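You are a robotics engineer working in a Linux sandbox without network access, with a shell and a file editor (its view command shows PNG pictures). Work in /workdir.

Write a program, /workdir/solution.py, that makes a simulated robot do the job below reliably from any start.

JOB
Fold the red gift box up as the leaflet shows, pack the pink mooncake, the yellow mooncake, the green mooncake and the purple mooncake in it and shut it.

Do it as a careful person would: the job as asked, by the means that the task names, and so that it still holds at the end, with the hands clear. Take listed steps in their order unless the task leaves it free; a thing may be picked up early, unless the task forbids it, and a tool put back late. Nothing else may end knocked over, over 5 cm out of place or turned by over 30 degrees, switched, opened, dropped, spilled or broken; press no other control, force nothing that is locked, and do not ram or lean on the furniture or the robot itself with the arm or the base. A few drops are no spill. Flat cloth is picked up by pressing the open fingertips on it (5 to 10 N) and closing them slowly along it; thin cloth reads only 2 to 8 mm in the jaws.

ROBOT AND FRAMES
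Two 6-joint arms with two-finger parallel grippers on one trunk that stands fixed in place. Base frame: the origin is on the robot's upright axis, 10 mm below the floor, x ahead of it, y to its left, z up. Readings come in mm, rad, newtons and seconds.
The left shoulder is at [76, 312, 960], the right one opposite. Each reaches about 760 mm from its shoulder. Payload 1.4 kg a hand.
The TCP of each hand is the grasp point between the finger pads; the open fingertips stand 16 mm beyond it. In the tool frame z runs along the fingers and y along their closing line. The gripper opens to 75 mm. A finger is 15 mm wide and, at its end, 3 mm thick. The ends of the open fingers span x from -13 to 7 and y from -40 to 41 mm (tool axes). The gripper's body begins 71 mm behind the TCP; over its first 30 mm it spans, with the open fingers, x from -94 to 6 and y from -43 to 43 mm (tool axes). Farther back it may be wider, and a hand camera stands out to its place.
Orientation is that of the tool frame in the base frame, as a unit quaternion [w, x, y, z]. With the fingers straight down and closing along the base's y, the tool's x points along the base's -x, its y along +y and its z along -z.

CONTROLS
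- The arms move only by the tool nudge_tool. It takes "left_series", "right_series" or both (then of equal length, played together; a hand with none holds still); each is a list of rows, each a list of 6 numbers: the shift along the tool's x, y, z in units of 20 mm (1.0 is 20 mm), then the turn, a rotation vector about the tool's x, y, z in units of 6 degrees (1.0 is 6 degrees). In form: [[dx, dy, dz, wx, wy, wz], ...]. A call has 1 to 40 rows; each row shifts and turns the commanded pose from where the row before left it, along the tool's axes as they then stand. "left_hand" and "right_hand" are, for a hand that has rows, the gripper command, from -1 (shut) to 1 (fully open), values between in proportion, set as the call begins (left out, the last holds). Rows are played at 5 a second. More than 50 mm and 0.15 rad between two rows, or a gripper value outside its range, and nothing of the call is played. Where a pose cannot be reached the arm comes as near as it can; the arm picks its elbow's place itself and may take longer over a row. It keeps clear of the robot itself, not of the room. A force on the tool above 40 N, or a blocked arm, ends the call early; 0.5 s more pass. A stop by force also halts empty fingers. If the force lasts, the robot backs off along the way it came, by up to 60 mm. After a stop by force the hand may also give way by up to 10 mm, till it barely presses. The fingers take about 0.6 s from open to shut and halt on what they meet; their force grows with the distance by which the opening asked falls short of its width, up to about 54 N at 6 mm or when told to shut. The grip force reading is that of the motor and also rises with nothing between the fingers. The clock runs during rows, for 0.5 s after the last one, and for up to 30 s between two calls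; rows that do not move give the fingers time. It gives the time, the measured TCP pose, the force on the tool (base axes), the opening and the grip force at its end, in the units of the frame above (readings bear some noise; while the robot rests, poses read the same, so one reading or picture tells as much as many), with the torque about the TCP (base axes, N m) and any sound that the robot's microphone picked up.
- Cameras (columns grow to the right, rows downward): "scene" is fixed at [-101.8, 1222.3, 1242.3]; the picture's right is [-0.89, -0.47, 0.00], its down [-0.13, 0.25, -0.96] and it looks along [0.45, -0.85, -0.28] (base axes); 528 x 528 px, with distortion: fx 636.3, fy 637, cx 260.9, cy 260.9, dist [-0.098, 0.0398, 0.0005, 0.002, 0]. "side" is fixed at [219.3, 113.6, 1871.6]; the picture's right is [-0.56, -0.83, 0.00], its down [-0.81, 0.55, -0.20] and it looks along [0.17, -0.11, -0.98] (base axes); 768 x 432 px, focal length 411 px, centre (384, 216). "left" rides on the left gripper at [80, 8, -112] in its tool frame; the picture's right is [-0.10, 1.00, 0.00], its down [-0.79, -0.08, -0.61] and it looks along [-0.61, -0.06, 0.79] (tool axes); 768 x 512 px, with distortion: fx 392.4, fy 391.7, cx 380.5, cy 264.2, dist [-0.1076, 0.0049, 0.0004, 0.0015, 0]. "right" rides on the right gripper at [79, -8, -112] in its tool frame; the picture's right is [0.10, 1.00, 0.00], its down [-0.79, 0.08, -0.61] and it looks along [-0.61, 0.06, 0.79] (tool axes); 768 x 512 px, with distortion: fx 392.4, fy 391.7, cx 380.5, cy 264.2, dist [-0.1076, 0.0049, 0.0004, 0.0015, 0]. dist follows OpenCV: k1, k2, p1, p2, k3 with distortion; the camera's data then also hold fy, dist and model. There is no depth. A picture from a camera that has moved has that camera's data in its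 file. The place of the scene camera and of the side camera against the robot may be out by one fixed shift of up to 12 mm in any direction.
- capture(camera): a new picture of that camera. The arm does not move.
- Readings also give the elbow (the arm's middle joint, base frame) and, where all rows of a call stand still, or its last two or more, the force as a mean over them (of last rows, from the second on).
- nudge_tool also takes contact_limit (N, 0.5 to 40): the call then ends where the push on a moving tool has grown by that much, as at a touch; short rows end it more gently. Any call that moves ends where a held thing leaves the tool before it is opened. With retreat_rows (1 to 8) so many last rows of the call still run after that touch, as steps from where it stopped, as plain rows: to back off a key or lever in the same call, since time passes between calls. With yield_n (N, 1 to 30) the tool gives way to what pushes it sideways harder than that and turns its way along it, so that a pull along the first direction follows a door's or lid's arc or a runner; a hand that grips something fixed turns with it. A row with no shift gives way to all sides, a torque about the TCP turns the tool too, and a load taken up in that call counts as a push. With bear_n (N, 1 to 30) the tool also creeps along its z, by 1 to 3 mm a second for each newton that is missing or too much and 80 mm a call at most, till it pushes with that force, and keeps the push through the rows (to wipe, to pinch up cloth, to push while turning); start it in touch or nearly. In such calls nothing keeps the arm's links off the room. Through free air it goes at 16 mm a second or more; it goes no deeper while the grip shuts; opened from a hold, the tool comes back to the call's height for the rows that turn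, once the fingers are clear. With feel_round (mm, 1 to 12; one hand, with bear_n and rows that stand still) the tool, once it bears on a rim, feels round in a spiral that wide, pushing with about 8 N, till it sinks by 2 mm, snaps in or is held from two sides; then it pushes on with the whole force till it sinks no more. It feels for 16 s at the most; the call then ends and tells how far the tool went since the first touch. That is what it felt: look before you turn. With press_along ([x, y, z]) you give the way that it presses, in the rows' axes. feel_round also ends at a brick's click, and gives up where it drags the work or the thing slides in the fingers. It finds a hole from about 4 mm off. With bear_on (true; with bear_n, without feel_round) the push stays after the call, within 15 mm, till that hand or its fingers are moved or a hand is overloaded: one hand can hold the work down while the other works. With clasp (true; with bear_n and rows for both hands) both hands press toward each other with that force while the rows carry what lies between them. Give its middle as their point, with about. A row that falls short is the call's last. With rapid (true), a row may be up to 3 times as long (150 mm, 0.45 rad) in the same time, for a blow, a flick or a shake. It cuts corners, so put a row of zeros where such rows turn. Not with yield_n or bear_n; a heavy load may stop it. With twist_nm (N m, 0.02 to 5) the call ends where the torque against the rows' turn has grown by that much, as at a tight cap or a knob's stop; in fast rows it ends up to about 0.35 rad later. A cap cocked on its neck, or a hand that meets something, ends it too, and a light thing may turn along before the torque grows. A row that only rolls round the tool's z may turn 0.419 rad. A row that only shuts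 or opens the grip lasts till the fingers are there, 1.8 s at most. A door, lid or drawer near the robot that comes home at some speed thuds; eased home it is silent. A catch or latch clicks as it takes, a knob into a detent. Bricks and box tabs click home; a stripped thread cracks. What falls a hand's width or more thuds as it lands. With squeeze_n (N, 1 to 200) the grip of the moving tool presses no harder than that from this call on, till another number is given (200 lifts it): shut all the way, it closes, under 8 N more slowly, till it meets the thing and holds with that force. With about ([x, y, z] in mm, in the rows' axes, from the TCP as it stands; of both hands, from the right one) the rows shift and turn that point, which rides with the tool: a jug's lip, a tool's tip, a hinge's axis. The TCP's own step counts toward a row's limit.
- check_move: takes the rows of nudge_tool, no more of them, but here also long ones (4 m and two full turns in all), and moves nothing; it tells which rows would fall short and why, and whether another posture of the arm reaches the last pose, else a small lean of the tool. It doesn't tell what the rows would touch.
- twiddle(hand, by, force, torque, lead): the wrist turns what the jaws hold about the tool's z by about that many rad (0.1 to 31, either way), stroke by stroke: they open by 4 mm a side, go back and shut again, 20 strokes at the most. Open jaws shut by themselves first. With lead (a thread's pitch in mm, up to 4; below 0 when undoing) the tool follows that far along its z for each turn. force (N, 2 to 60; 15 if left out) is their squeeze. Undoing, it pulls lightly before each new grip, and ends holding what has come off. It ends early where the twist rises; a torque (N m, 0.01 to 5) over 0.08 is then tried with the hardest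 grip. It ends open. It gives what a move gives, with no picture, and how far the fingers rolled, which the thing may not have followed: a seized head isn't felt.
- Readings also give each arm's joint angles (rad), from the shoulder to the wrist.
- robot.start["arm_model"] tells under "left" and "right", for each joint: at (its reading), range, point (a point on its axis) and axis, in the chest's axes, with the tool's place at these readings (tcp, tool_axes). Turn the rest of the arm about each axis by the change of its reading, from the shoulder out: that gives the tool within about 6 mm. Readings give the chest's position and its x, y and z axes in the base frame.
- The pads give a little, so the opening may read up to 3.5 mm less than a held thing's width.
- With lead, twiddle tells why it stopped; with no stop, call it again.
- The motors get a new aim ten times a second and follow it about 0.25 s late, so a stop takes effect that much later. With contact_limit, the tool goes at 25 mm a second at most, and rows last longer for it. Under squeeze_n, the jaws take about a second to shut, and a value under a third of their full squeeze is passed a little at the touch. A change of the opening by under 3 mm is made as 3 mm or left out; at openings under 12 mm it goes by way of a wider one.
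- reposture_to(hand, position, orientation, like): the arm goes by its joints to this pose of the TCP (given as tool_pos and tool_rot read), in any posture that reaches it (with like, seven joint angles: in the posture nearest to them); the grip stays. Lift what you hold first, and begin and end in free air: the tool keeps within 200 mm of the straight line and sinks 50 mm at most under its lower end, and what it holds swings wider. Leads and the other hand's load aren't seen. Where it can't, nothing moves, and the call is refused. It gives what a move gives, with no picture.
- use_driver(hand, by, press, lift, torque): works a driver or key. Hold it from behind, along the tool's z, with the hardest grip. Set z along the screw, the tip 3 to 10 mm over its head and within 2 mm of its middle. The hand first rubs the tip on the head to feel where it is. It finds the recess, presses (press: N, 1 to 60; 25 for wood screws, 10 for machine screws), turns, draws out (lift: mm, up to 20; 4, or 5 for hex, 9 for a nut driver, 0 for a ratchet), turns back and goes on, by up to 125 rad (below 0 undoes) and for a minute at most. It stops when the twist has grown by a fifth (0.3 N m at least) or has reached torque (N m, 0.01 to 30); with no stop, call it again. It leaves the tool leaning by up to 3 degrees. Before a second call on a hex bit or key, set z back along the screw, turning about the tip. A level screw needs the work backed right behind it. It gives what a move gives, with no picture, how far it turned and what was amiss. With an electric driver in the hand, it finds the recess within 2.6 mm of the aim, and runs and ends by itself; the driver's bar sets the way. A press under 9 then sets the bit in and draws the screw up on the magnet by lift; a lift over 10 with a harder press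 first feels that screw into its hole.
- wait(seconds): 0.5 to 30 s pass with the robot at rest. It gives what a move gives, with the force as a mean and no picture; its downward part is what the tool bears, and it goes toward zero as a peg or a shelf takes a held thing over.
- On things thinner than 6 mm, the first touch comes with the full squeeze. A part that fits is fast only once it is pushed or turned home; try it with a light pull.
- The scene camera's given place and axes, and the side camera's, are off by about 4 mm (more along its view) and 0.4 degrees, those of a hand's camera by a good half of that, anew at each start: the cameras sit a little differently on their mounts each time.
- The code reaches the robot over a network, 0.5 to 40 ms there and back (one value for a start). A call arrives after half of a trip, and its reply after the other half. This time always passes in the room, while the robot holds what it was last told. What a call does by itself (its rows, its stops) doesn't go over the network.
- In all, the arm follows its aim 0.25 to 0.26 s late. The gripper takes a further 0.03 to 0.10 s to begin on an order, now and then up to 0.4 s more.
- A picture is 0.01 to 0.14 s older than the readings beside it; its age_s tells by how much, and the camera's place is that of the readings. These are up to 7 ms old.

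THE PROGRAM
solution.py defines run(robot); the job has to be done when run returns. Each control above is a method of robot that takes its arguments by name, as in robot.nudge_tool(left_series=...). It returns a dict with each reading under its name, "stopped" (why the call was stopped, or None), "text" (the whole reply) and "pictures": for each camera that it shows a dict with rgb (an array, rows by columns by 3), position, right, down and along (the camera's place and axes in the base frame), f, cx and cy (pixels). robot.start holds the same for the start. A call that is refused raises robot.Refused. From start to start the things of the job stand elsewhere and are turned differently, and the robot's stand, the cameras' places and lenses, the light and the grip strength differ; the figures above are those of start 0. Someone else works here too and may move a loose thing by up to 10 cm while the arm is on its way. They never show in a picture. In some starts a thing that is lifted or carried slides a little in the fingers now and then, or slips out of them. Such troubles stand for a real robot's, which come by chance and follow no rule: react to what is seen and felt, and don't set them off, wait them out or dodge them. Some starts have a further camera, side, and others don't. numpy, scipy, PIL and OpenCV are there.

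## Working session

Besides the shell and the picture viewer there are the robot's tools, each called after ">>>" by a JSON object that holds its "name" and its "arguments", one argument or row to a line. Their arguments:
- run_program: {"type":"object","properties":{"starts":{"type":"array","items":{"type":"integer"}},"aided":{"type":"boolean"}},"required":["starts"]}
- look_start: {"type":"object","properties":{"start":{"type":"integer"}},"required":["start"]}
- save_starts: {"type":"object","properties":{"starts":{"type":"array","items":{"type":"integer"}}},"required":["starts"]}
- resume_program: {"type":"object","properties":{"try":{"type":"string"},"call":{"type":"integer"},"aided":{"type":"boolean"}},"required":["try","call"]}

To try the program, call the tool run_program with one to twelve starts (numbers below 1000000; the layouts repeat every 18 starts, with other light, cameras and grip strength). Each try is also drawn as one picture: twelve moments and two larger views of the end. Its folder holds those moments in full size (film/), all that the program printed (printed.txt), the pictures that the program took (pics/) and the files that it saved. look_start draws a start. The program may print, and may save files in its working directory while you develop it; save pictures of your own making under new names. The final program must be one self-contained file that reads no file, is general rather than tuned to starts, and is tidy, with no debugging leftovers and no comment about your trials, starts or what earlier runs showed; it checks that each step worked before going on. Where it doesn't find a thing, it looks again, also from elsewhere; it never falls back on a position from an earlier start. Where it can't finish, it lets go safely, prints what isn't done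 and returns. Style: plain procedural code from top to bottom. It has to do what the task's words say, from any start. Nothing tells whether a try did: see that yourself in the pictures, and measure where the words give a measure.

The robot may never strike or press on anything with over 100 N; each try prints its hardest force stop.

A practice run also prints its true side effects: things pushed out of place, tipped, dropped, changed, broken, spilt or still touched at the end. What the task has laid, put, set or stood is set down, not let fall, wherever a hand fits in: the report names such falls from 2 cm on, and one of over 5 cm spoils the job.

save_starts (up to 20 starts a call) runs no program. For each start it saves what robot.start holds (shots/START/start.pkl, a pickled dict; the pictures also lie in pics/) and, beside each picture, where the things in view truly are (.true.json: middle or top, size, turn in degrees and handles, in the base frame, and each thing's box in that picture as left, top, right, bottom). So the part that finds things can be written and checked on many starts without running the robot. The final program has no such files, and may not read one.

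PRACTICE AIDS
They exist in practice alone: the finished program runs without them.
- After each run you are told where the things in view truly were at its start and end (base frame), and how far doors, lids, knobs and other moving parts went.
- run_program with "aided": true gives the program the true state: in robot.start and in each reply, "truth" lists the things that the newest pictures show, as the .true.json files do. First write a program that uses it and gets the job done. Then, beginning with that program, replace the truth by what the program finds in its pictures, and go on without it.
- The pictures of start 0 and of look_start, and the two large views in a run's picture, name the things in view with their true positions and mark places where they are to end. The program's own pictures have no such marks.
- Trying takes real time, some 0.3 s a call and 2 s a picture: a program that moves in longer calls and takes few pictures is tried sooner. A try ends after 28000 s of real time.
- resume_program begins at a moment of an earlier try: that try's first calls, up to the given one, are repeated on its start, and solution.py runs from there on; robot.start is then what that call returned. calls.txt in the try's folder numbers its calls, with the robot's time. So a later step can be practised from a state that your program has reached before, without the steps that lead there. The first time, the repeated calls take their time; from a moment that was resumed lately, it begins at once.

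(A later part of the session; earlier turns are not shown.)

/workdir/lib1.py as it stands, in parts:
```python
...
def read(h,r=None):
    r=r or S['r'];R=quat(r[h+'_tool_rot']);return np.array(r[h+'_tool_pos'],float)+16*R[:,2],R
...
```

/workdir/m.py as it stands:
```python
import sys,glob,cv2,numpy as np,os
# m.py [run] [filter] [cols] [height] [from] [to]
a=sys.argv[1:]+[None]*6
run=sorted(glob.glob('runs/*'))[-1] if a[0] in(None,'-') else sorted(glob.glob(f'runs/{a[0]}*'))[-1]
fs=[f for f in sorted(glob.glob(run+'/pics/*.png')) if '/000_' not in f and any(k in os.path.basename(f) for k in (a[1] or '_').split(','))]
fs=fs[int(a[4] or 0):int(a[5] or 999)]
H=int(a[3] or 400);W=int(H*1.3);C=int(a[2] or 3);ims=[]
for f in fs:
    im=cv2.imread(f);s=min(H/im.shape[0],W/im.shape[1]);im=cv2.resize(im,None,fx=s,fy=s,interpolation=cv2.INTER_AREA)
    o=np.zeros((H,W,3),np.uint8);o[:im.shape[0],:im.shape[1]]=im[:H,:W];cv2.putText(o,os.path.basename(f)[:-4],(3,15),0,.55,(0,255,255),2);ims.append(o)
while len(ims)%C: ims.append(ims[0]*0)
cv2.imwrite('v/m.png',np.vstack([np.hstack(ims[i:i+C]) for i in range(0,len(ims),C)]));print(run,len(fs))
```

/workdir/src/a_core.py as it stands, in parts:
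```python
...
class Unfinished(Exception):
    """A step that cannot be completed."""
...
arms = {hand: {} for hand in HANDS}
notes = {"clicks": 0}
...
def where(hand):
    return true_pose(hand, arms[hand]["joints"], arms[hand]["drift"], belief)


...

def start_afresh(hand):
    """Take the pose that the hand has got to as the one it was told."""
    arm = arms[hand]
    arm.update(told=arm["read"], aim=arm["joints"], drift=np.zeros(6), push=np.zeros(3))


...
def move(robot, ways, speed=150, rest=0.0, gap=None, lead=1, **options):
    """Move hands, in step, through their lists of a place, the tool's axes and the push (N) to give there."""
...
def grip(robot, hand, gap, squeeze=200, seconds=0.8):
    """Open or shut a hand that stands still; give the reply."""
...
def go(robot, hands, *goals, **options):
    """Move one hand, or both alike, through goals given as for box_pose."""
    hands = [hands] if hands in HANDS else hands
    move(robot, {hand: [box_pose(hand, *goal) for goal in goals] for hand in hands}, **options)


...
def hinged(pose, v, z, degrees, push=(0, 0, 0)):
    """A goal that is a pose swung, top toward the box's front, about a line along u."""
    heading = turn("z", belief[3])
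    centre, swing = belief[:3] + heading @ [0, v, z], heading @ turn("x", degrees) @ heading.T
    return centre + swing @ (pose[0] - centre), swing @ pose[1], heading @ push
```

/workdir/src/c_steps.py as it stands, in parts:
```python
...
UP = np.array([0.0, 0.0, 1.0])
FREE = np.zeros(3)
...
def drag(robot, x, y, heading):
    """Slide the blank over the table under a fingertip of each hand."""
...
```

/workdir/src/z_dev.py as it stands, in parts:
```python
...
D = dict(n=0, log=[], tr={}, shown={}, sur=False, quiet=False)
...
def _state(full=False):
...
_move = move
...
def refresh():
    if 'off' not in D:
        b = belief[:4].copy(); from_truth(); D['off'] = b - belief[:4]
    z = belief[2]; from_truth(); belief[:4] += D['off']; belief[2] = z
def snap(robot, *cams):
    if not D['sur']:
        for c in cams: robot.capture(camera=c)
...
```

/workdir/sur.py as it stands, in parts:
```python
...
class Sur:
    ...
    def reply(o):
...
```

```bash
cd /workdir && cat src/b_see.py src/z_dev.py && cat exp/h2.py && cat mk.py o
```

```text
# ---------------------------------------------------------------- seeing

def corners(xs, ys, zs):
    return np.array([(x, y, z) for x in xs for y in ys for z in zs], float)


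FINGER_SECTIONS = [corners((x, 6), (0, y), (z,)) for x, y, z in ((-5, 3, 0), (-32, 8, -28), (-45, 12, -38), (-95, 24, -66))]
HAND_BODY = [corners((-95, 6), (-62, 62), (-66, -105)), corners((-80, -8), (-36, 36), (-100, -270)),
             corners((68, 104), (-18, 18), (-124, -158)), corners((-10, 80), (-8, 8), (-135, -160))]


def hand_solids(hand):
    """Convex pieces that cover a hand and its forearm as they now stand."""
    place, tool = where(hand)
    fingers = [(np.vstack(pair) + [0, arms[hand]["gap"] / 2, 0]) * [1, s, 1]
               for s in (-1, 1) for pair in zip(FINGER_SECTIONS, FINGER_SECTIONS[1:])]
    solids = [place + piece @ tool.T for piece in fingers + HAND_BODY]
    swing, shoulder = np.degrees(arms[hand]["joints"][:2])
    mount = np.array([60, -300 * SIDE[hand], 960])
    elbow = mount + turn("z", SIDE[hand] * swing) @ [20 + 264 * sin(shoulder), 0, 264 * cos(shoulder)]
    cube = corners(*[(-45, 45)] * 3)
    return solids + [np.vstack([elbow + cube, end + cube]) for end in (mount, place + tool @ [-44, 0, -182] + [0, 0, 70])]


def camera_pose(shot, state):
    """The camera's real place and axes for a picture."""
    error, leeway = state[ERRORS[shot["camera"]]], state[LEEWAY]
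    axes = np.array([shot["right"], shot["down"], shot["along"]]).T
    if shot["camera"] not in HANDS:
        return shot["position"] + error[:3] + leeway[:3], rot(error[3:] / 1000) @ axes
    read_place, read_tool = shot["read"]
    place, tool = true_pose(shot["camera"], shot["joints"], shot["drift"], state)
    tool = tool @ rot(leeway[3:] * 0.004)
    return (place + leeway[:3] * shot["leeway"] + tool @ (read_tool.T @ (shot["position"] - read_place) + shot["mount"]),
            tool @ rot(error[12:] / 1000) @ read_tool.T @ axes)


def project(shot, pose, points):
    """Pixels of base-frame points; those far outside the view stay outside it."""
    local = (points - pose[0]) @ pose[1]
    depth = np.maximum(local[..., 2], 5)
    x, y = local[..., 0] / depth, local[..., 1] / depth
    if shot.get("dist") is not None:
        k1, k2, p1, p2, k3 = shot["dist"]
        near = np.sqrt(np.minimum(1, 2.2 / (x * x + y * y + 1e-9)))
        a, b = x * near, y * near
        r = a * a + b * b
        gain = 1 + k1 * r + k2 * r ** 2 + k3 * r ** 3
        x, y = x * gain + 2 * p1 * a * b + p2 * (r + 2 * a * a), y * gain + p1 * (r + 2 * b * b) + 2 * p2 * a * b
    return np.stack([shot["f"] * x + shot["cx"], shot.get("fy", shot["f"]) * y + shot["cy"]], -1)


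def pick(image, pixels, outside=0):
    return map_coordinates(image, [pixels[..., 1], pixels[..., 0]], output=float, order=1, cval=outside)


def redness(rgb):
    smooth = cv2.GaussianBlur(rgb.astype(np.float32), (0, 0), 0.7)
    return (smooth[..., 0] - smooth[..., 1:].max(-1)) / (smooth[..., 0] + 25)


def develop(camera, picture):
    """Add to a picture where it is red, how far each pixel is from a red edge, and what the arms hide."""
    shot = dict(picture, camera=camera, position=np.array(picture["position"], float))
    if camera in HANDS:
        arm = arms[camera]
        shot.update(read=arm["read"], joints=arm["joints"], drift=arm["drift"], mount=arm.get("mount", np.zeros(3)),
                    leeway=4 if arm["push"].any() else 1)
    pose = camera_pose(shot, belief)
    hidden = np.zeros(shot["rgb"].shape[:2], np.uint8)
    for hand in HANDS:
        for solid in hand_solids(hand)[:7 if hand == camera else None]:
            if ((solid - pose[0]) @ pose[1][:, 2]).max() > 20:
                cv2.fillConvexPoly(hidden, cv2.convexHull(np.int32(project(shot, pose, solid))), 1)
    shot["hidden"] = cv2.dilate(hidden, np.ones((21, 21) if camera in HANDS else (9, 9), np.uint8))
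    shot["red"] = red = np.uint8(redness(shot["rgb"]) > 0.3)
    outside, inside = (cv2.distanceTransform(mask, cv2.DIST_L2, 5) for mask in (1 - red, red))
    shot["edge"] = cv2.GaussianBlur(np.clip(outside - inside + red - 0.5, -200, 200).astype(np.float32), (0, 0), 1)
    return shot


def photograph(robot, camera):
    return develop(camera, robot.capture(camera=camera)["pictures"][camera])


def rim_points(outline):
    """Points along a panel's edges, on both its faces."""
    outline = np.array(outline, float)
    points = np.vstack([np.linspace(a, b, int(np.linalg.norm(b - a) / 6) + 2)[1:-1]
                        for a, b in zip(outline, np.roll(outline, 1, 0))])
    return np.array([(u, v, z) for u, v in points for z in (-0.6, CARD / 2)])


RIMS = {name: rim_points(panel[3]) for name, panel in PANELS.items()}


def silhouette(shot, state, scale=1.0):
    """The pixels that the card would cover."""
    pose, frames = camera_pose(shot, state), panel_frames(state)
    mask = np.zeros([int(size * scale) for size in shot["red"].shape], np.uint8)
    for name, (rotation, shift) in frames.items():
        faces = np.array([[(u, v, z) for u, v in PANELS[name][3]] for z in (-0.6, CARD / 2)])
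        faces = np.int32(((project(shot, pose, faces @ rotation.T + shift) + 0.5) * scale - 0.5) * 8)
        for face in faces if name == "front wall" else [cv2.convexHull(faces.reshape(-1, 2))]:
            cv2.fillPoly(mask, [face], 1, shift=3)
    return mask


def rim_pixels(shot, state):
    frames = panel_frames(state)
    points = np.vstack([RIMS[name] @ rotation.T + shift for name, (rotation, shift) in frames.items()])
    return project(shot, camera_pose(shot, state), points)


def outline_in_view(shot, state):
    """Which rim points lie on the silhouette's edge, clear of slits and of the arms."""
    mask = cv2.morphologyEx(silhouette(shot, state), cv2.MORPH_CLOSE, np.ones((7, 7), np.uint8))
    pixels = rim_pixels(shot, state)
    return (pick(cv2.blur(mask.astype(np.float32), (3, 3)), pixels, 1) < 0.85) & (pick(shot["hidden"], pixels, 1) == 0)


def agreement(shot, state):
    """The share of the expected outline that lies on a red edge, and how many points were in view."""
    misses = pick(shot["edge"], rim_pixels(shot, state)[outline_in_view(shot, state)])
    return (np.abs(misses) < 2.5).sum() / max(len(misses), 1), len(misses)


def fit(shots, free, guess=None, reaches=(24, 16, 10, 6, 4, 3, 2, 2)):
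    """Adjust the free figures till the card's outline lies on the red edges; give them and their covariance."""
    free = np.r_[free, LEEWAY].astype(int)
    state = (belief if guess is None else guess).copy()
    prior = np.linalg.inv(covariance[np.ix_(free, free)])
    for reach in reaches:
        normal, pull = prior.copy(), prior @ (belief - state)[free]
        for shot in shots:
            seen = outline_in_view(shot, state)
            pixels = rim_pixels(shot, state)[seen]
            misses = pick(shot["edge"], pixels)
            slope = np.stack([(pick(shot["edge"], pixels + d, np.nan) - pick(shot["edge"], pixels - d, np.nan)) / 2
                              for d in np.eye(2)], -1)
            slope = np.nan_to_num(slope)
            weight = 0.15 / (1 + (misses / reach) ** 2) ** 2
            weight *= pick(shot["hidden"], pixels - slope * misses[:, None], 1) == 0
            rates = np.stack([((rim_pixels(shot, state + 0.01 * step)[seen] - pixels) * slope).sum(1) * 100
                              for step in np.eye(len(state))[free]], 1)
            normal += rates.T @ (rates * weight[:, None])
            pull -= rates.T @ (misses * weight)
        state[free] += np.linalg.solve(normal, pull)
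    return state, np.linalg.inv(normal)[:-6, :-6]


def accept(free, state, spread):
    belief[free] = state[free]
    covariance[free, :] = covariance[:, free] = 0
    covariance[np.ix_(free, free)] = spread


def find_fingertips(hand, picture):
    """How far a hand's camera sits from its stated place, from where it shows the open fingers' ends."""
    place, tool = arms[hand]["read"]
    pose = (np.array(picture["position"]), np.array([picture["right"], picture["down"], picture["along"]]).T)
    ends = np.array([place + tool @ [8.5, s * (arms[hand]["gap"] / 2 + 1), -2.5] for s in (-1, 1)])
    found = []
    for s, pixel in zip((-1, 1), project(picture, pose, ends)):
        zoom = np.array([[3, 0, 3 * (40 - pixel[0])], [0, 3, 3 * (28 - pixel[1])]])
        patch = np.log(cv2.warpAffine(picture["rgb"].max(-1).astype(np.float32), zoom, (240, 222)) + 25)
        finger = np.zeros((90, 120), np.float32)
        shape = np.array([(-1.5, 0), (2, 0), (16, 22), (22, 40), (-5, 40), (-6, 22), (-5, 9)]) * [s, 1] + [20, 6]
        cv2.fillPoly(finger, [np.int32(shape * 3)], 1)
        finger = cv2.GaussianBlur(finger, (0, 0), 7.5) - cv2.GaussianBlur(finger, (0, 0), 2.1)
        best = cv2.minMaxLoc(cv2.matchTemplate(patch, finger - finger.mean(), cv2.TM_CCORR))[3]
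        found.append(pixel + np.array(best) / 3 - [20, 22])
    result = least_squares(lambda shift: (project(picture, pose, ends - tool @ shift) - found).ravel(), np.zeros(3))
    return result.x if np.abs(result.fun).max() < 1.5 else None



# ======== development harness
import pickle as _pk, sys as _sys
np.set_printoptions(precision=1, suppress=True, linewidth=200)
D = dict(n=0, log=[], tr={}, shown={}, sur=False, quiet=False)
def say(*a):
    if D['sur']:
        if not D['quiet']: print(*a)
    else:
        with open('out.txt', 'a') as f: print(*a, file=f)
def _short(n): return ''.join(w[0] for w in n.replace('red gift box ', '').split()).upper()
def fmt(v, d=0): return '(' + ' '.join(('%.' + str(d) + 'f') % (round(x, d) + 0.) for x in v) + ')'
def _state(full=False):
    o = []
    for n, t in D['tr'].items():
        if 'now' in t: s = '%d' % round(t['now'])
        elif 'yaw' in t and 'centre' in t: s = '%.0f,%.0f,%.0f/%.0f' % (*t['centre'], t['yaw']) + ('t%d' % t['tilt'] if t.get('tilt', 0) >= 1 else '')
        else: continue
        v = np.array([t['now']] if 'now' in t else [*t['centre'], t['yaw'], t.get('tilt', 0)])
        if (full and s != '0') or np.abs(v - D['shown'].get(n, 0)).max() > (1.5 if 'now' in t else 2.5): o.append(_short(n) + '=' + s); D['shown'][n] = v
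    return ' '.join(sorted(o))
def _saved(): return _pk.dumps((belief, covariance, arms, D['n'], dict(D['tr'], off={'off': D['off']}) if 'off' in D else D['tr'], globals().get('notes')))
_MID = {'inner wall': (181.5, 0), 'front ear': (113.5, -91.8), 'back ear': (113.5, 91.8), 'wall top': (150, 0), 'outer wall': (117.6, 0), 'front wall': (0, -93), 'back wall': (0, 93), 'lid wing': (98.3, 186.3), 'lid': (0, 184.3), 'tuck flap': (0, 272)}
def _infer(truth):
    T = {t['name'][13:]: t for t in truth if 'now' in t}; B = D['tr'].get('red gift box')
    if D['sur'] or not T or not B or B.get('tilt', 0) > 1: return
    up = lambda n: [] if n == 'floor' else [n] + up(PANELS[n][0])
    hid = sorted({p for n in T for p in up(n)} - set(T))
    if not hid: return
    st = np.zeros(68); st[:4] = *B['centre'][:2], B['centre'][2] - 1.25, B['yaw']
    for n in CREASES: st[FOLD[n]] = true_angle(n)
    ix = [FOLD[n] for n in hid]; x0 = st[ix].copy()
    def res(x):
        st[ix] = x; F = panel_frames(st); r = [(x - x0) * .03]
        for n, t in T.items():
            u, v = _MID[n.replace('left ', '').replace('right ', '')]; r.append(F[n][0] @ [-u if 'left' in n else u, v, 0] + F[n][1] - t['centre'])
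        return np.concatenate(r)
    for n, x, o in zip(hid, least_squares(res, x0, max_nfev=8).x, x0):
        if abs(x - o) > 3: D['tr']['red gift box ' + n] = dict(name=n, now=x)
class _Spy:
    def __init__(o, r):
        o.r = r; o.start = r.start; o.Refused = r.Refused; o.keep(r.start, 0)
    def keep(o, r, n=1):
        D['n'] += n; D['last'] = r
        for t in r.get('truth') or []: D['tr'][t['name']] = t
        _infer(r.get('truth') or [])
        if not D['sur']: D['log'].append(dict(r, n=D['n'], saved=_saved()))
        s = [l for l in (r.get('text') or '').split('\n') if 'of reach' in l or 'sound' in l or 'heard' in l or 'click' in l or 'thud' in l]
        if s and n: say('   SOUND', s)
        return r
    def __getattr__(o, k): return lambda **a: o.keep(getattr(o.r, k)(**a))
_move = move
def move(robot, ways, **k):
    f = _sys._getframe(1)
    while f.f_code.co_name in ('go',): f = f.f_back
    n = len(list(ways.values())[0])
    if D.get('split') and n > 1 and f.f_code.co_name in D['split']:
        for i in range(n): move(robot, {h: w[i:i + 1] for h, w in ways.items()}, **dict(k, rest=k.get('rest', 0) * (i == n - 1)))
        return
    try: _move(robot, ways, **k)
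    finally:
        o = []
        for h in ways:
            B = turn('z', -belief[3]) * np.array([[SIDE[h]], [1], [1]]); a = B @ (aim_of(h)[0] - sole(aim_of(h)[1]) - belief[:3]); m = min(joints_for(h, *w)[1] for w in ways[h])
            o += [h[0] + fmt(a) + 'e' + fmt(in_box(h) - a) + 'F' + fmt(B @ arms[h]['force']) + ('g%.1f/%.0f' % (arms[h]['gap'], D['last'].get(h + '_gripper_force', 0)) if 1 < arms[h]['gap'] < 74 else '') + ('LIM%.2f' % m if m < .02 else '')]
        say(D['n'], f.f_code.co_name[:7], *o, _state(), D['last'].get('hits', ''))
        if D['sur']: robot.r.shot('%d' % D['n'])
_grip = grip
def grip(robot, h, *a, **k):
    r = _grip(robot, h, *a, **k); say(D['n'], 'grip', h[0], a, fmt(in_box(h)), 'g%.1f/%.0f' % (arms[h]['gap'], r.get(h + '_gripper_force', 0)), _state(), r['stopped'] or ''); return r
def true_angle(n): return D["tr"].get("red gift box " + n, {}).get("now") or 0
def from_truth(folds=True):
    t = D['tr']['red gift box']; belief[:4] = *t['centre'][:2], t['centre'][2] - 1.25, t['yaw']
    for n in CREASES if folds else (): belief[FOLD[n]] = true_angle(n) or 0
def refresh():
    if 'off' not in D:
        b = belief[:4].copy(); from_truth(); D['off'] = b - belief[:4]
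    z = belief[2]; from_truth(); belief[:4] += D['off']; belief[2] = z
def snap(robot, *cams):
    if not D['sur']:
        for c in cams: robot.capture(camera=c)
def begin(robot):
    from_truth()
    if D['sur']: return park(robot, HANDS)
    for h in HANDS: arms[h]['mount'] = find_fingertips(h, robot.start['pictures'][h])
    park(robot, HANDS)
    for c in ('side', 'scene'): accept(np.r_[BOX, 20:62], *fit([photograph(robot, c)], np.r_[BOX, 20:62]))
    for h in HANDS: calibrate(robot, h)
    say('belief', belief[:4])
_run = globals().get('run')
def run(robot):
    take_readings(robot.start) if 'left_tool_pos' in robot.start else None
    if globals().get('SAVED'):
        import zlib; here = np.r_[robot.start['left_tool_pos'], robot.start['right_tool_pos']] if 'left_tool_pos' in robot.start else 0
        b, c, a, D['n'], D['tr'], nt = _pk.loads(zlib.decompress(min(SAVED, key=lambda s: np.linalg.norm(np.array(s[0]) - here))[1])); belief[:] = b; covariance[:] = c; arms.update(a)
        if nt: notes.update(nt)
        D.update(D['tr'].pop('off', {}))
        if 'left_tool_pos' in robot.start: take_readings(robot.start)
    else:
        for h in HANDS: start_afresh(h)
    robot = _Spy(robot)
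    try: main(robot)
    except Unfinished as e: say('UNFINISHED', e)
    finally:
        say('END t=%.0f' % D['last'].get('t', 0), _state(True))
        if not D['sur']:
            for e in D['log']:
                e['pictures'] = {c: dict(p, rgb=cv2.imencode('.jpg', p['rgb'], [1, 96])[1]) for c, p in (e.get('pictures') or {}).items()}
            _pk.dump(D['log'], open('log.pkl', 'wb'))
def main(robot):
    h='left';o='right'
    refresh();go(robot,'right',((150, -20, 130), (0, 20, 20)));unclasp(robot,h);park(robot,HANDS);refresh()
    clasp(robot,o);carry(robot,o,412,-5,-90);bear_down(robot,o);refresh()
    lean_lid_back(robot,h);refresh()
    ear(robot,h,'back');ear(robot,h,'front');refresh()
    outer_wall(robot,h);refresh()
    if angle(h+' outer wall')<30: return
    inner_wall(robot,h);unclasp(robot,o);park(robot,HANDS);snap(robot,'side','scene')
import sys,pickle,glob,zlib
# mk.py exp [run call]
def source(exp): return ''.join(open(f).read() for f in sorted(glob.glob('/workdir/src/*.py')))+open(f'/workdir/exp/{exp}.py').read()
if __name__=='__main__':
    s=source(sys.argv[1]);S=[]
    for r,c in zip(sys.argv[2::2],sys.argv[3::2]):
        L=pickle.load(open(glob.glob(f'runs/{r}*')[0]+'/log.pkl','rb'))
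        e=[e for e in L if e['n']==int(c)][-1];p=[e for e in L if e['n']<=int(c) and 'left_tool_pos' in e][-1]
        S.append((list(p['left_tool_pos'])+list(p['right_tool_pos']),zlib.compress(e['saved'])))
    if S: s+='\nSAVED=%r\n'%S
    open('solution.py','w').write(s)
#!/bin/bash
# o [run] [grep -v pattern]
r=${1:--}; [ "$r" = - ] && r=$(ls runs | tail -1 | cut -c1-3)
for d in runs/$r*; do echo "== $d"; grep -Ev "${2:-calibra|park}" $d/out.txt | cut -c1-200; done
```

```bash
cd /workdir && ./o 059 "calibra|park" | tail -60; ./o 058 | tail -40
```

```text
== runs/059_start2
227 main r(150 -20 130)e(4 7 -2)F(0 0 -1)g40.0/0 BW=88 FW=89 GM=393,332,758/-173 L=6 LBE=-17 LFE=-12 LLW=16 PM=515,-220,758/-116 PM=520,343,758/131 RBE=90 RFE=90 RGB=398,34,750/-89t2 RIW=98 ROW=90 RWT
228 unclasp l(45 -68 25)e(0 1 0)F(-2 2 -1)g2.4/26  
229 unclasp l(45 -68 25)e(2 -3 -1)F(-1 1 -1)g45.0/0 RGB=396,36,747/-89 
230 unclasp l(105 -83 123)e(-3 7 3)F(-1 1 0)g45.0/0  
232 clasp r(35 -65 70)e(1 -2 -3)F(2 -2 0)g45.0/0  
233 clasp r(35 -65 26)e(2 -3 -3)F(0 0 0)g45.0/0  
234 clasp r(35 -64 26)e(0 0 -2)F(1 -1 0)g4.4/0  
235 carry r(80 -50 26)e(-1 -2 -3)F(-1 2 -1)g2.4/27 RGB=410,-8,748/-89 
236 bear_do r(35 -66 23)e(0 -5 -3)F(0 1 13)g2.4/28  
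237 lean_li l(35 33 146)e(0 -8 -5)F(2 -2 0)  
238 lean_li l(35 130 127)e(3 -6 -7)F(1 -5 2) BW=84 L=-34 
239 lean_li l(150 0 160)e(2 4 2)F(-1 2 1) BW=88 L=-15 
240 ear l(215 107 80)e(3 3 -4)F(-2 -5 0)  
241 ear l(122 107 23)e(2 -3 -7)F(2 4 -1)  
242 ear l(55 37 21)e(4 0 -1)F(1 1 2) LBE=145 
243 ear l(114 35 21)e(0 15 0)F(0 -2 1) LBE=81 
244 ear l(174 35 41)e(2 3 -3)F(-1 0 0)  
245 ear l(215 -102 80)e(0 0 -1)F(0 1 0)  
246 ear l(122 -102 23)e(2 -7 0)F(5 0 2)  
247 ear l(55 -36 20)e(1 -6 -1)F(1 1 -2) LFE=152 
248 ear l(114 -34 21)e(1 9 -2)F(-1 -1 1) LBE=72 LFE=85 
249 ear l(174 -34 41)e(1 4 -3)F(0 0 -2)  
250 outer_w l(220 -22 95)e(3 6 -6)F(-1 -1 1)  
251 outer_w r(35 -65 65)e(3 -2 -4)F(0 0 -2)g2.4/27 RGB=408,-11,788/-90t1 
252 outer_w l(211 -22 49)e(2 -2 -2)F(2 -1 2)  
253 outer_w l(140 -22 41)e(3 -5 -4)F(1 2 -3)  
254 outer_w r(35 -65 23)e(1 -3 1)F(2 0 5)g2.4/27 l(140 -22 41)e(2 -1 0)F(2 1 -2) LIW=4 LOW=9 LWT=4 RGB=407,-9,748/-89t1 
255 bear_do r(37 -68 24)e(2 -3 -2)F(-2 1 13)g2.4/28  
256 outer_w l(57 -22 98)e(10 1 -3)F(8 -3 4) LBE=90 LFE=91 LIW=2 LOW=90 LWT=7 
259 outer_w l(211 -22 123)e(2 0 -1)F(0 -1 -1) LFE=87 LOW=46 LWT=1 
260 inner_w r(38 -66 21)e(-2 0 0)F(2 -2 18)g2.4/27 FW=91 
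261 inner_w l(220 5 43)e(1 -8 -3)F(2 0 1)g52.0/0  
262 inner_w l(116 5 76)e(-7 0 6)F(2 0 -1)g52.0/0 LFE=90 LIW=5 LOW=90 LWT=6 
263 inner_w l(81 5 57)e(-2 -1 -2)F(1 0 3)g52.0/1 LIW=13 LWT=78 
264 inner_w l(86 5 26)e(-10 1 4)F(0 -2 2)g52.0/0 LIW=30 LWT=99 
265 grip l (24,) (82 8 31) g22.4/4 LIW=55 
266 grip l (14,) (83 8 31) g18.2/40 LIW=67 LWT=93 
267 grip l (10.7,) (83 8 31) g17.8/52 LIW=69 
268 inner_w l(85 20 16)e(-4 -5 14)F(5 -6 11)g15.6/46 LIW=85 LWT=80 RGB=414,-14,747/-92 
269 inner_w r(37 -64 21)e(2 3 -1)F(0 2 10)g2.4/27 FW=87 LIW=92 LWT=76 RGB=417,-17,747/-93 
270 inner_w l(85 24 12)e(-6 4 18)F(3 -7 14)g12.0/11 LIW=105 LWT=70 RGB=422,-20,747/-94 
271 inner_w l(85 28 15)e(-8 -2 11)F(2 -7 17)g12.0/11  
272 inner_w l(85 32 19)e(-8 -8 2)F(-2 -6 20)g12.2/13  
273 inner_w l(85 35 21)e(-6 -13 -8)F(-2 -3 21)g12.4/13  
274 inner_w l(85 38 24)e(-6 -19 -19)F(-4 1 21)g12.4/13  
275 inner_w l(81 26 11)e(0 0 0)F(0 -2 6)g8.4/43 LIW=110 
UNFINISHED stopped in row 2 (left hand): the held thing left the tool; the commanded pose is now the measured one
END t=488 BW=88 FW=86 GM=393,332,758/-173 L=-15 LBE=90 LFE=90 LIW=110 LLW=16 LOW=90 LWT=70 PM=515,-220,758/-116 PM=520,343,758/131 RBE=90 RFE=90 RGB=422,-19,747/-94 RIW=98 ROW=90 RWT=82 TF=1 YM=612,-1
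== runs/058_start2
214 main l(32 -51 27)e(13 -18 -4)F(4 0 14)g2.4/27 BW=87 FW=88 GM=393,332,758/-173 L=6 LBE=-17 LFE=-12 LLW=16 PM=515,-220,758/-116 PM=520,343,758/131 RBE=90 RFE=90 RGB=398,34,747/-89 RIW=114 ROW=90 RWT
215 main r(85 24 12)e(1 -4 -1)F(1 -2 5)g10.0/2  
216 main r(85 26 13)e(0 -7 -3)F(0 -2 10)g10.0/1 RIW=110 RWT=70 
217 main r(85 28 15)e(0 -9 -6)F(0 -1 14)g10.0/0 RIW=104 RWT=76 
   SOUND ['heard: click, click']
218 main r(85 30 16)e(1 -13 -11)F(-1 -1 20)g9.6/0 RIW=100 RWT=81 
219 main r(85 32 18)e(2 -19 -17)F(-2 -2 25)g9.6/0  
220 main r(85 34 19)e(2 -23 -21)F(-4 1 27)g9.6/0  
221 main r(85 36 21)e(1 -27 -25)F(-6 1 30)g9.6/0 RWT=82 
224 main r(85 20 18)e(2 -3 -7)F(1 1 -3)g10.0/1 FW=89 RGB=398,34,750/-89t2 RIW=97 
225 grip r (40,) (82 17 15) g40.0/0  
226 main r(86 0 80)e(-1 -2 -2)F(0 -1 -1)g40.0/0  
END t=0 BW=88 FW=89 GM=393,332,758/-173 L=6 LBE=-17 LFE=-12 LLW=16 PM=515,-220,758/-116 PM=520,343,758/131 RBE=90 RFE=90 RGB=398,34,749/-89t2 RIW=98 ROW=90 RWT=82 TF=1 YM=612,-121,758/-147
```

View /workdir/start0/pics/000_scene.png

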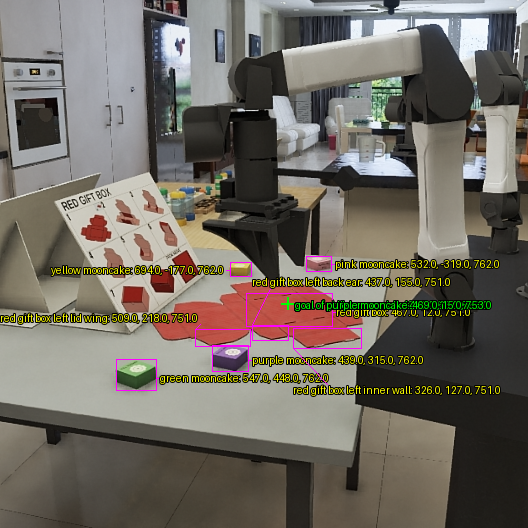

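```bash
cd /workdir && python3 - <<'E'
s=open('src/a_core.py').read()
s=s.replace('''                start_afresh(hand)
            raise Unfinished(reply["stopped"] or''','''                start_afresh(hand)
            if "left the tool" in (reply["stopped"] or ""):
                break
            raise Unfinished(reply["stopped"] or''')
open('src/a_core.py','w').write(s)
s=open('src/z_dev.py').read()
s=s.replace("    try: _move(robot, ways, **k)\n","    try: return _move(robot, ways, **k)\n").replace("_state(), D['last'].get('hits', ''))","_state(), D['last'].get('hits', ''), (D['last'].get('stopped') or '')[:70])")
s=s.replace("        for i in range(n): move(robot","        for i in range(n): r = move(robot").replace("(i == n - 1)))\n        return\n","(i == n - 1)))\n        return r\n")
open('src/z_dev.py','w').write(s)
E
cat > exp/h2.py <<'E'
def main(robot):
    hand='left';other='right'
    def tip(u, z, lean, push=FREE):
        return (u, 5, z), (0, lean, 32), push, -27
    go(robot, hand, tip(54, 42, 5, (0, 0, -4)), tip(60, 26, 3, (0, 0, -3)), ((86, 5, 20), (0, 0, 28)), speed=40)
    grip(robot,hand,32)
    go(robot,hand,((82,3,6),(0,3,22)),speed=40,rest=.2)
    for gap in (22, 16, 10.7):
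        grip(robot, hand, gap)
    grip(robot,hand,10.7,seconds=3)
    for i in range(3):
        if arms[hand]['gap']<12.5: break
        grip(robot,hand,arms[hand]['gap']+3.5,seconds=1.0)
        grip(robot,hand,10.7,seconds=1.0)
    for i in range(3):
        if arms[hand]['gap']<12.5: break
        for r in (30,14,22): go(robot,hand,((83,3,6),(0,3,r)),speed=40)
    snap(robot,'right','scene')
E
python3 mk.py h2 059 263
```

```text
(no output)
```

>>> {"name": "resume_program", "arguments": {
  "try": "059_start2",
  "call": 263,
  "aided": true
}}

```text
start 2: the program ran to its end; ended at 495 s after 15 calls; force stops 0; side effects: giftbox front is still touched; giftbox left side is still touched; giftbox left inner is still touched; giftbox left dust is still touched; picture: runs/060_start2/film.png
truly, at the start (base frame, mm): red gift box middle [308.0, 19.0, 747.0], turned -83.0 degrees; pink mooncake middle [507.0, -232.0, 758.0], turned -104.0 degrees; red gift box inside top [312.0, 19.0, 749.0], turned -83.0 degrees; yellow mooncake middle [612.0, -121.0, 758.0], turned -147.0 degrees; green mooncake middle [393.0, 332.0, 758.0], turned -173.0 degrees; purple mooncake middle [520.0, 343.0, 758.0], turned 131.0 degrees; red gift box right wall top middle [326.0, -130.0, 747.0], turned to 0.0 degrees (shut 90.0, open 0.0); red gift box right outer wall middle [322.0, -98.0, 747.0], turned to 0.0 degrees (shut 90.0, open 0.0); red gift box right inner wall middle [330.0, -161.0, 747.0], turned to 0.0 degrees (shut 90.0, open 0.0); red gift box left inner wall middle [285.0, 199.0, 747.0], turned to 0.0 degrees (shut 90.0, open 0.0); red gift box left wall top middle [289.0, 168.0, 747.0], turned to 0.0 degrees (shut 90.0, open 0.0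); red gift box right front ear middle [231.0, -105.0, 747.0], turned to -0.0 degrees (shut 90.0, open 0.0); red gift box left back ear middle [385.0, 143.0, 747.0], turned to 0.0 degrees (shut 90.0, open 0.0); red gift box left outer wall middle [293.0, 136.0, 747.0], turned to 0.0 degrees (shut 90.0, open 0.0); red gift box right back ear middle [413.0, -82.0, 747.0], turned to 0.0 degrees (shut 90.0, open 0.0); red gift box front wall middle [216.0, 7.0, 747.0], turned to 0.0 degrees (shut 90.0, open 0.0)
truly, at the end (base frame, mm): red gift box middle [410.0, -9.0, 748.0], turned -89.0 degrees; pink mooncake middle [515.0, -220.0, 758.0], turned -116.0 degrees; red gift box inside top [414.0, -9.0, 749.0], turned -89.0 degrees; yellow mooncake middle [612.0, -121.0, 758.0], turned -147.0 degrees; green mooncake middle [393.0, 332.0, 758.0], turned -173.0 degrees; purple mooncake middle [520.0, 343.0, 758.0], turned 131.0 degrees; red gift box left outer wall middle [407.0, 79.0, 777.0], turned to 89.9 degrees (shut 90.0, open 0.0); red gift box left inner wall middle [408.0, 73.0, 779.0], turned to 109.8 degrees (shut 90.0, open 0.0); red gift box left wall top middle [407.0, 76.0, 807.0], turned to 70.3 degrees (shut 90.0, open 0.0); red gift box left back ear middle [444.0, 77.0, 776.0], turned to 89.6 degrees (shut 90.0, open 0.0); red gift box left front ear middle [373.0, 75.0, 775.0], turned to 89.6 degrees (shut 90.0, open 0.0); red gift box front wall middle [346.0, -11.0, 776.0], turned to 91.3 degrees (shut 90.0, open 0.0); red gift box right inner wall middle [412.0, -90.0, 779.0], turned to 97.6 degrees (shut 90.0, open 0.0); red gift box right wall top middle [412.0, -94.0, 807.0], turned to 81.6 degrees (shut 90.0, open 0.0); red gift box right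 outer wall middle [412.0, -97.0, 777.0], turned to 89.6 degrees (shut 90.0, open 0.0); red gift box back wall middle [475.0, -7.0, 777.0], turned to 88.0 degrees (shut 90.0, open 0.0)
truly, parts that move: red gift box right wall top turns from 90 (shut) to 0 (open) degrees: 0 at the start, 0 to 81.7 on the way, 81.6 at the end; red gift box right outer wall turns from 90 (shut) to 0 (open) degrees: 0 at the start, 0 to 89.6 on the way, 89.6 at the end; red gift box right inner wall turns from 90 (shut) to 0 (open) degrees: 0 at the start, 0 to 97.6 on the way, 97.6 at the end; red gift box left inner wall turns from 90 (shut) to 0 (open) degrees: 0 at the start, 0 to 109.8 on the way, 109.8 at the end; red gift box left wall top turns from 90 (shut) to 0 (open) degrees: 0 at the start, 0 to 99.4 on the way, 70.3 at the end; red gift box right front ear turns from 90 (shut) to 0 (open) degrees: -0 at the start, -0 to 89.6 on the way, 89.6 at the end; red gift box left back ear turns from 90 (shut) to 0 (open) degrees: 0 at the start, -16.8 to 144.6 on the way, 89.6 at the end; red gift box left outer wall turns from 90 (shut) to 0 (open) degrees: 0 at the start, 0 to 90.5 on the way, 89.9 at the end
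```

```bash
cd /workdir && ./o -
```

```text
== runs/060_start2
264 main l(86 5 20)e(-11 6 6)F(0 -1 1)g52.0/1 BW=88 FW=91 GM=393,332,758/-173 L=-15 LBE=90 LFE=90 LIW=32 LLW=16 LOW=90 LWT=99 PM=515,-220,758/-116 PM=520,343,758/131 RBE=90 RFE=90 RGB=407,-10,747/-90 
265 grip l (32,) (77 10 26) g33.2/0 LIW=44 stopped in row 2 (left hand): the held thing left the tool; the commanded pose is now the measured one
266 main l(82 3 6)e(-5 9 11)F(2 -3 4)g30.6/1 LIW=52  
267 grip l (22,) (80 12 16) g23.6/14 LIW=61 
268 grip l (16,) (80 12 16) g21.4/46 LIW=68 LWT=94 
269 grip l (10.7,) (80 12 16) g20.8/44 LIW=71 LWT=92 
270 grip l (10.7,) (80 11 16) g19.8/47 LIW=76 LWT=88 
271 grip l (23.3,) (80 10 14) g21.8/3  
272 grip l (10.7,) (81 10 13) g18.4/49 LIW=86 LWT=82 
273 grip l (21.9,) (80 10 11) g22.4/1 LIW=82 LOW=89 
274 grip l (10.7,) (81 10 11) g17.2/35 LIW=92 LWT=78 
275 grip l (20.7,) (81 9 11) g21.2/1 LIW=88 
276 grip l (10.7,) (88 8 10) g9.0/37 LIW=110 LWT=70 RGB=410,-9,748/-89 stopped in row 5 (left hand): the held thing left the tool; the commanded pose is now the measured one
END t=0 BW=88 FW=91 GM=393,332,758/-173 L=-15 LBE=90 LFE=90 LIW=110 LLW=16 LOW=90 LWT=70 PM=515,-220,758/-116 PM=520,343,758/131 RBE=90 RFE=90 RGB=410,-9,748/-89 RIW=98 ROW=90 RWT=82 TF=1 YM=612,-121,
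```

```bash
cd /workdir
cat > exp/h2.py <<'E'
def main(robot):
    hand='left';other='right'; clicks=notes['clicks']
    refresh()
    grip(robot,hand,10.7,seconds=1.2)
    move(robot, {other: [hinged(where(other), -64, 0, 4, -10 * UP)]}, rest=0.2)
    go(robot, hand, ((84.5, 20, 16), (0, 0, 45)), speed=40)
    for force in (0, 7, 14, 19, 24, 29):
        go(robot, hand, ((84.5, 24 + 0.6 * force, 12 + 0.5 * force), (0, 0, 50 + 0.2 * force), -force * UP), speed=40, rest=0.2)
        if notes["clicks"] >= clicks + 2:
            break
    snap(robot,'right','scene')
    go(robot, hand, ((85, 20, 16), (0, 0, 50)))
    grip(robot, hand, 40)
    go(robot, hand, ((86, 0, 80), (0, 0, 35)), ((150, -20, 130), (0, 20, 20)))
    snap(robot,'right','scene')
E
python3 mk.py h2 060 276
```

```text
(no output)
```

>>> {"name": "resume_program", "arguments": {
  "try": "060_start2",
  "call": 276,
  "aided": true
}}

```text
start 2: the program ran to its end; ended at 505 s after 11 calls; force stops 0; side effects: giftbox front is still touched; picture: runs/061_start2/film.png
truly, at the start (base frame, mm): red gift box middle [308.0, 19.0, 747.0], turned -83.0 degrees; pink mooncake middle [507.0, -232.0, 758.0], turned -104.0 degrees; red gift box inside top [312.0, 19.0, 749.0], turned -83.0 degrees; yellow mooncake middle [612.0, -121.0, 758.0], turned -147.0 degrees; green mooncake middle [393.0, 332.0, 758.0], turned -173.0 degrees; purple mooncake middle [520.0, 343.0, 758.0], turned 131.0 degrees; red gift box right wall top middle [326.0, -130.0, 747.0], turned to 0.0 degrees (shut 90.0, open 0.0); red gift box right outer wall middle [322.0, -98.0, 747.0], turned to 0.0 degrees (shut 90.0, open 0.0); red gift box right inner wall middle [330.0, -161.0, 747.0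], turned to 0.0 degrees (shut 90.0, open 0.0); red gift box left inner wall middle [285.0, 199.0, 747.0], turned to 0.0 degrees (shut 90.0, open 0.0); red gift box left wall top middle [289.0, 168.0, 747.0], turned to 0.0 degrees (shut 90.0, open 0.0); red gift box right front ear middle [231.0, -105.0, 747.0], turned to -0.0 degrees (shut 90.0, open 0.0); red gift box left back ear middle [385.0, 143.0, 747.0], turned to 0.0 degrees (shut 90.0, open 0.0); red gift box left outer wall middle [293.0, 136.0, 747.0], turned to 0.0 degrees (shut 90.0, open 0.0); red gift box right back ear middle [413.0, -82.0, 747.0], turned to 0.0 degrees (shut 90.0, open 0.0); red gift box front wall middle [216.0, 7.0, 747.0], turned to 0.0 degrees (shut 90.0, open 0.0)
truly, at the end (base frame, mm): red gift box middle [424.0, -4.0, 769.0], turned -89.0 degrees; pink mooncake middle [515.0, -220.0, 758.0], turned -116.0 degrees; red gift box inside top [428.0, -4.0, 771.0], turned -89.0 degrees; yellow mooncake middle [612.0, -121.0, 758.0], turned -147.0 degrees; green mooncake middle [393.0, 332.0, 758.0], turned -173.0 degrees; purple mooncake middle [520.0, 343.0, 758.0], turned 131.0 degrees; red gift box front wall middle [357.0, -5.0, 790.0], turned to 89.5 degrees (shut 90.0, open 0.0); red gift box right inner wall middle [421.0, -85.0, 799.0], turned to 97.6 degrees (shut 90.0, open 0.0); red gift box right outer wall middle [422.0, -92.0, 798.0], turned to 89.6 degrees (shut 90.0, open 0.0); red gift box right wall top middle [418.0, -89.0, 827.0], turned to 81.6 degrees (shut 90.0, open 0.0); red gift box left wall top middle [416.0, 82.0, 826.0], turned to 80.2 degrees (shut 90.0, open 0.0); red gift box right back ear middle [457.0, -88.0, 801.0], turned to 89.6 degrees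 (shut 90.0, open 0.0); red gift box left lid wing middle [485.0, 96.0, 897.0], turned to 15.7 degrees (shut 90.0, open 0.0); red gift box left outer wall middle [419.0, 85.0, 797.0], turned to 89.6 degrees (shut 90.0, open 0.0); red gift box left inner wall middle [419.0, 78.0, 799.0], turned to 99.0 degrees (shut 90.0, open 0.0); red gift box back wall middle [484.0, -2.0, 805.0], turned to 89.2 degrees (shut 90.0, open 0.0)
truly, parts that move: red gift box right wall top turns from 90 (shut) to 0 (open) degrees: 0 at the start, 0 to 81.6 on the way, 81.6 at the end; red gift box right outer wall turns from 90 (shut) to 0 (open) degrees: 0 at the start, 0 to 89.6 on the way, 89.6 at the end; red gift box right inner wall turns from 90 (shut) to 0 (open) degrees: 0 at the start, 0 to 97.6 on the way, 97.6 at the end; red gift box left inner wall turns from 90 (shut) to 0 (open) degrees: 0 at the start, 0 to 109.8 on the way, 99 at the end; red gift box left wall top turns from 90 (shut) to 0 (open) degrees: 0 at the start, 0 to 99.4 on the way, 80.2 at the end; red gift box right front ear turns from 90 (shut) to 0 (open) degrees: -0 at the start, -0 to -0 on the way, -0 at the end; red gift box left back ear turns from 90 (shut) to 0 (open) degrees: 0 at the start, 0 to 90 on the way, 89.6 at the end; red gift box left outer wall turns from 90 (shut) to 0 (open) degrees: 0 at the start, 0 to 90.4 on the way, 89.6 at the end
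```

```bash
cd /workdir && ./o -; python3 m.py - "" 4 400
```

```text
== runs/061_start2
277 grip l (10.7,) (86 8 12) g9.0/37 BW=88 FW=91 GM=393,332,758/-173 L=-15 LBE=90 LFE=90 LIW=110 LLW=16 LOW=90 LWT=70 PM=515,-220,758/-116 PM=520,343,758/131 RBE=90 RFE=90 RGB=410,-9,748/-88 RIW=98 RO
278 main r(34 -66 24)e(1 0 6)F(0 1 -2)g2.4/28 FW=87 LIW=102 LWT=77 RGB=411,-9,756/-89t1  
   SOUND ['heard: click, click']
279 main l(85 20 16)e(8 -1 4)F(0 0 -1)g10.4/0 LWT=80 RGB=425,-5,765/-90t5  
280 main l(85 24 12)e(3 2 9)F(-1 -1 3)g10.6/1 RGB=429,-11,766/-91t7  
283 main l(85 20 16)e(3 4 5)F(0 2 -1)g10.4/1   
284 grip l (40,) (89 23 23) g39.6/0 LIW=99 RGB=425,-7,765/-89t6 
285 main l(150 -20 130)e(7 9 7)F(1 0 -2)g39.6/0 FW=90 RGB=424,-4,769/-89t7  
END t=0 BW=89 FW=90 GM=393,332,758/-173 L=-15 LBE=90 LFE=90 LIW=99 LLW=16 LOW=90 LWT=80 PM=515,-220,758/-116 PM=520,343,758/131 RBE=90 RFE=90 RGB=424,-4,769/-89t7 RIW=98 ROW=90 RWT=82 TF=1 YM=612,-121
runs/061_start2 4
```

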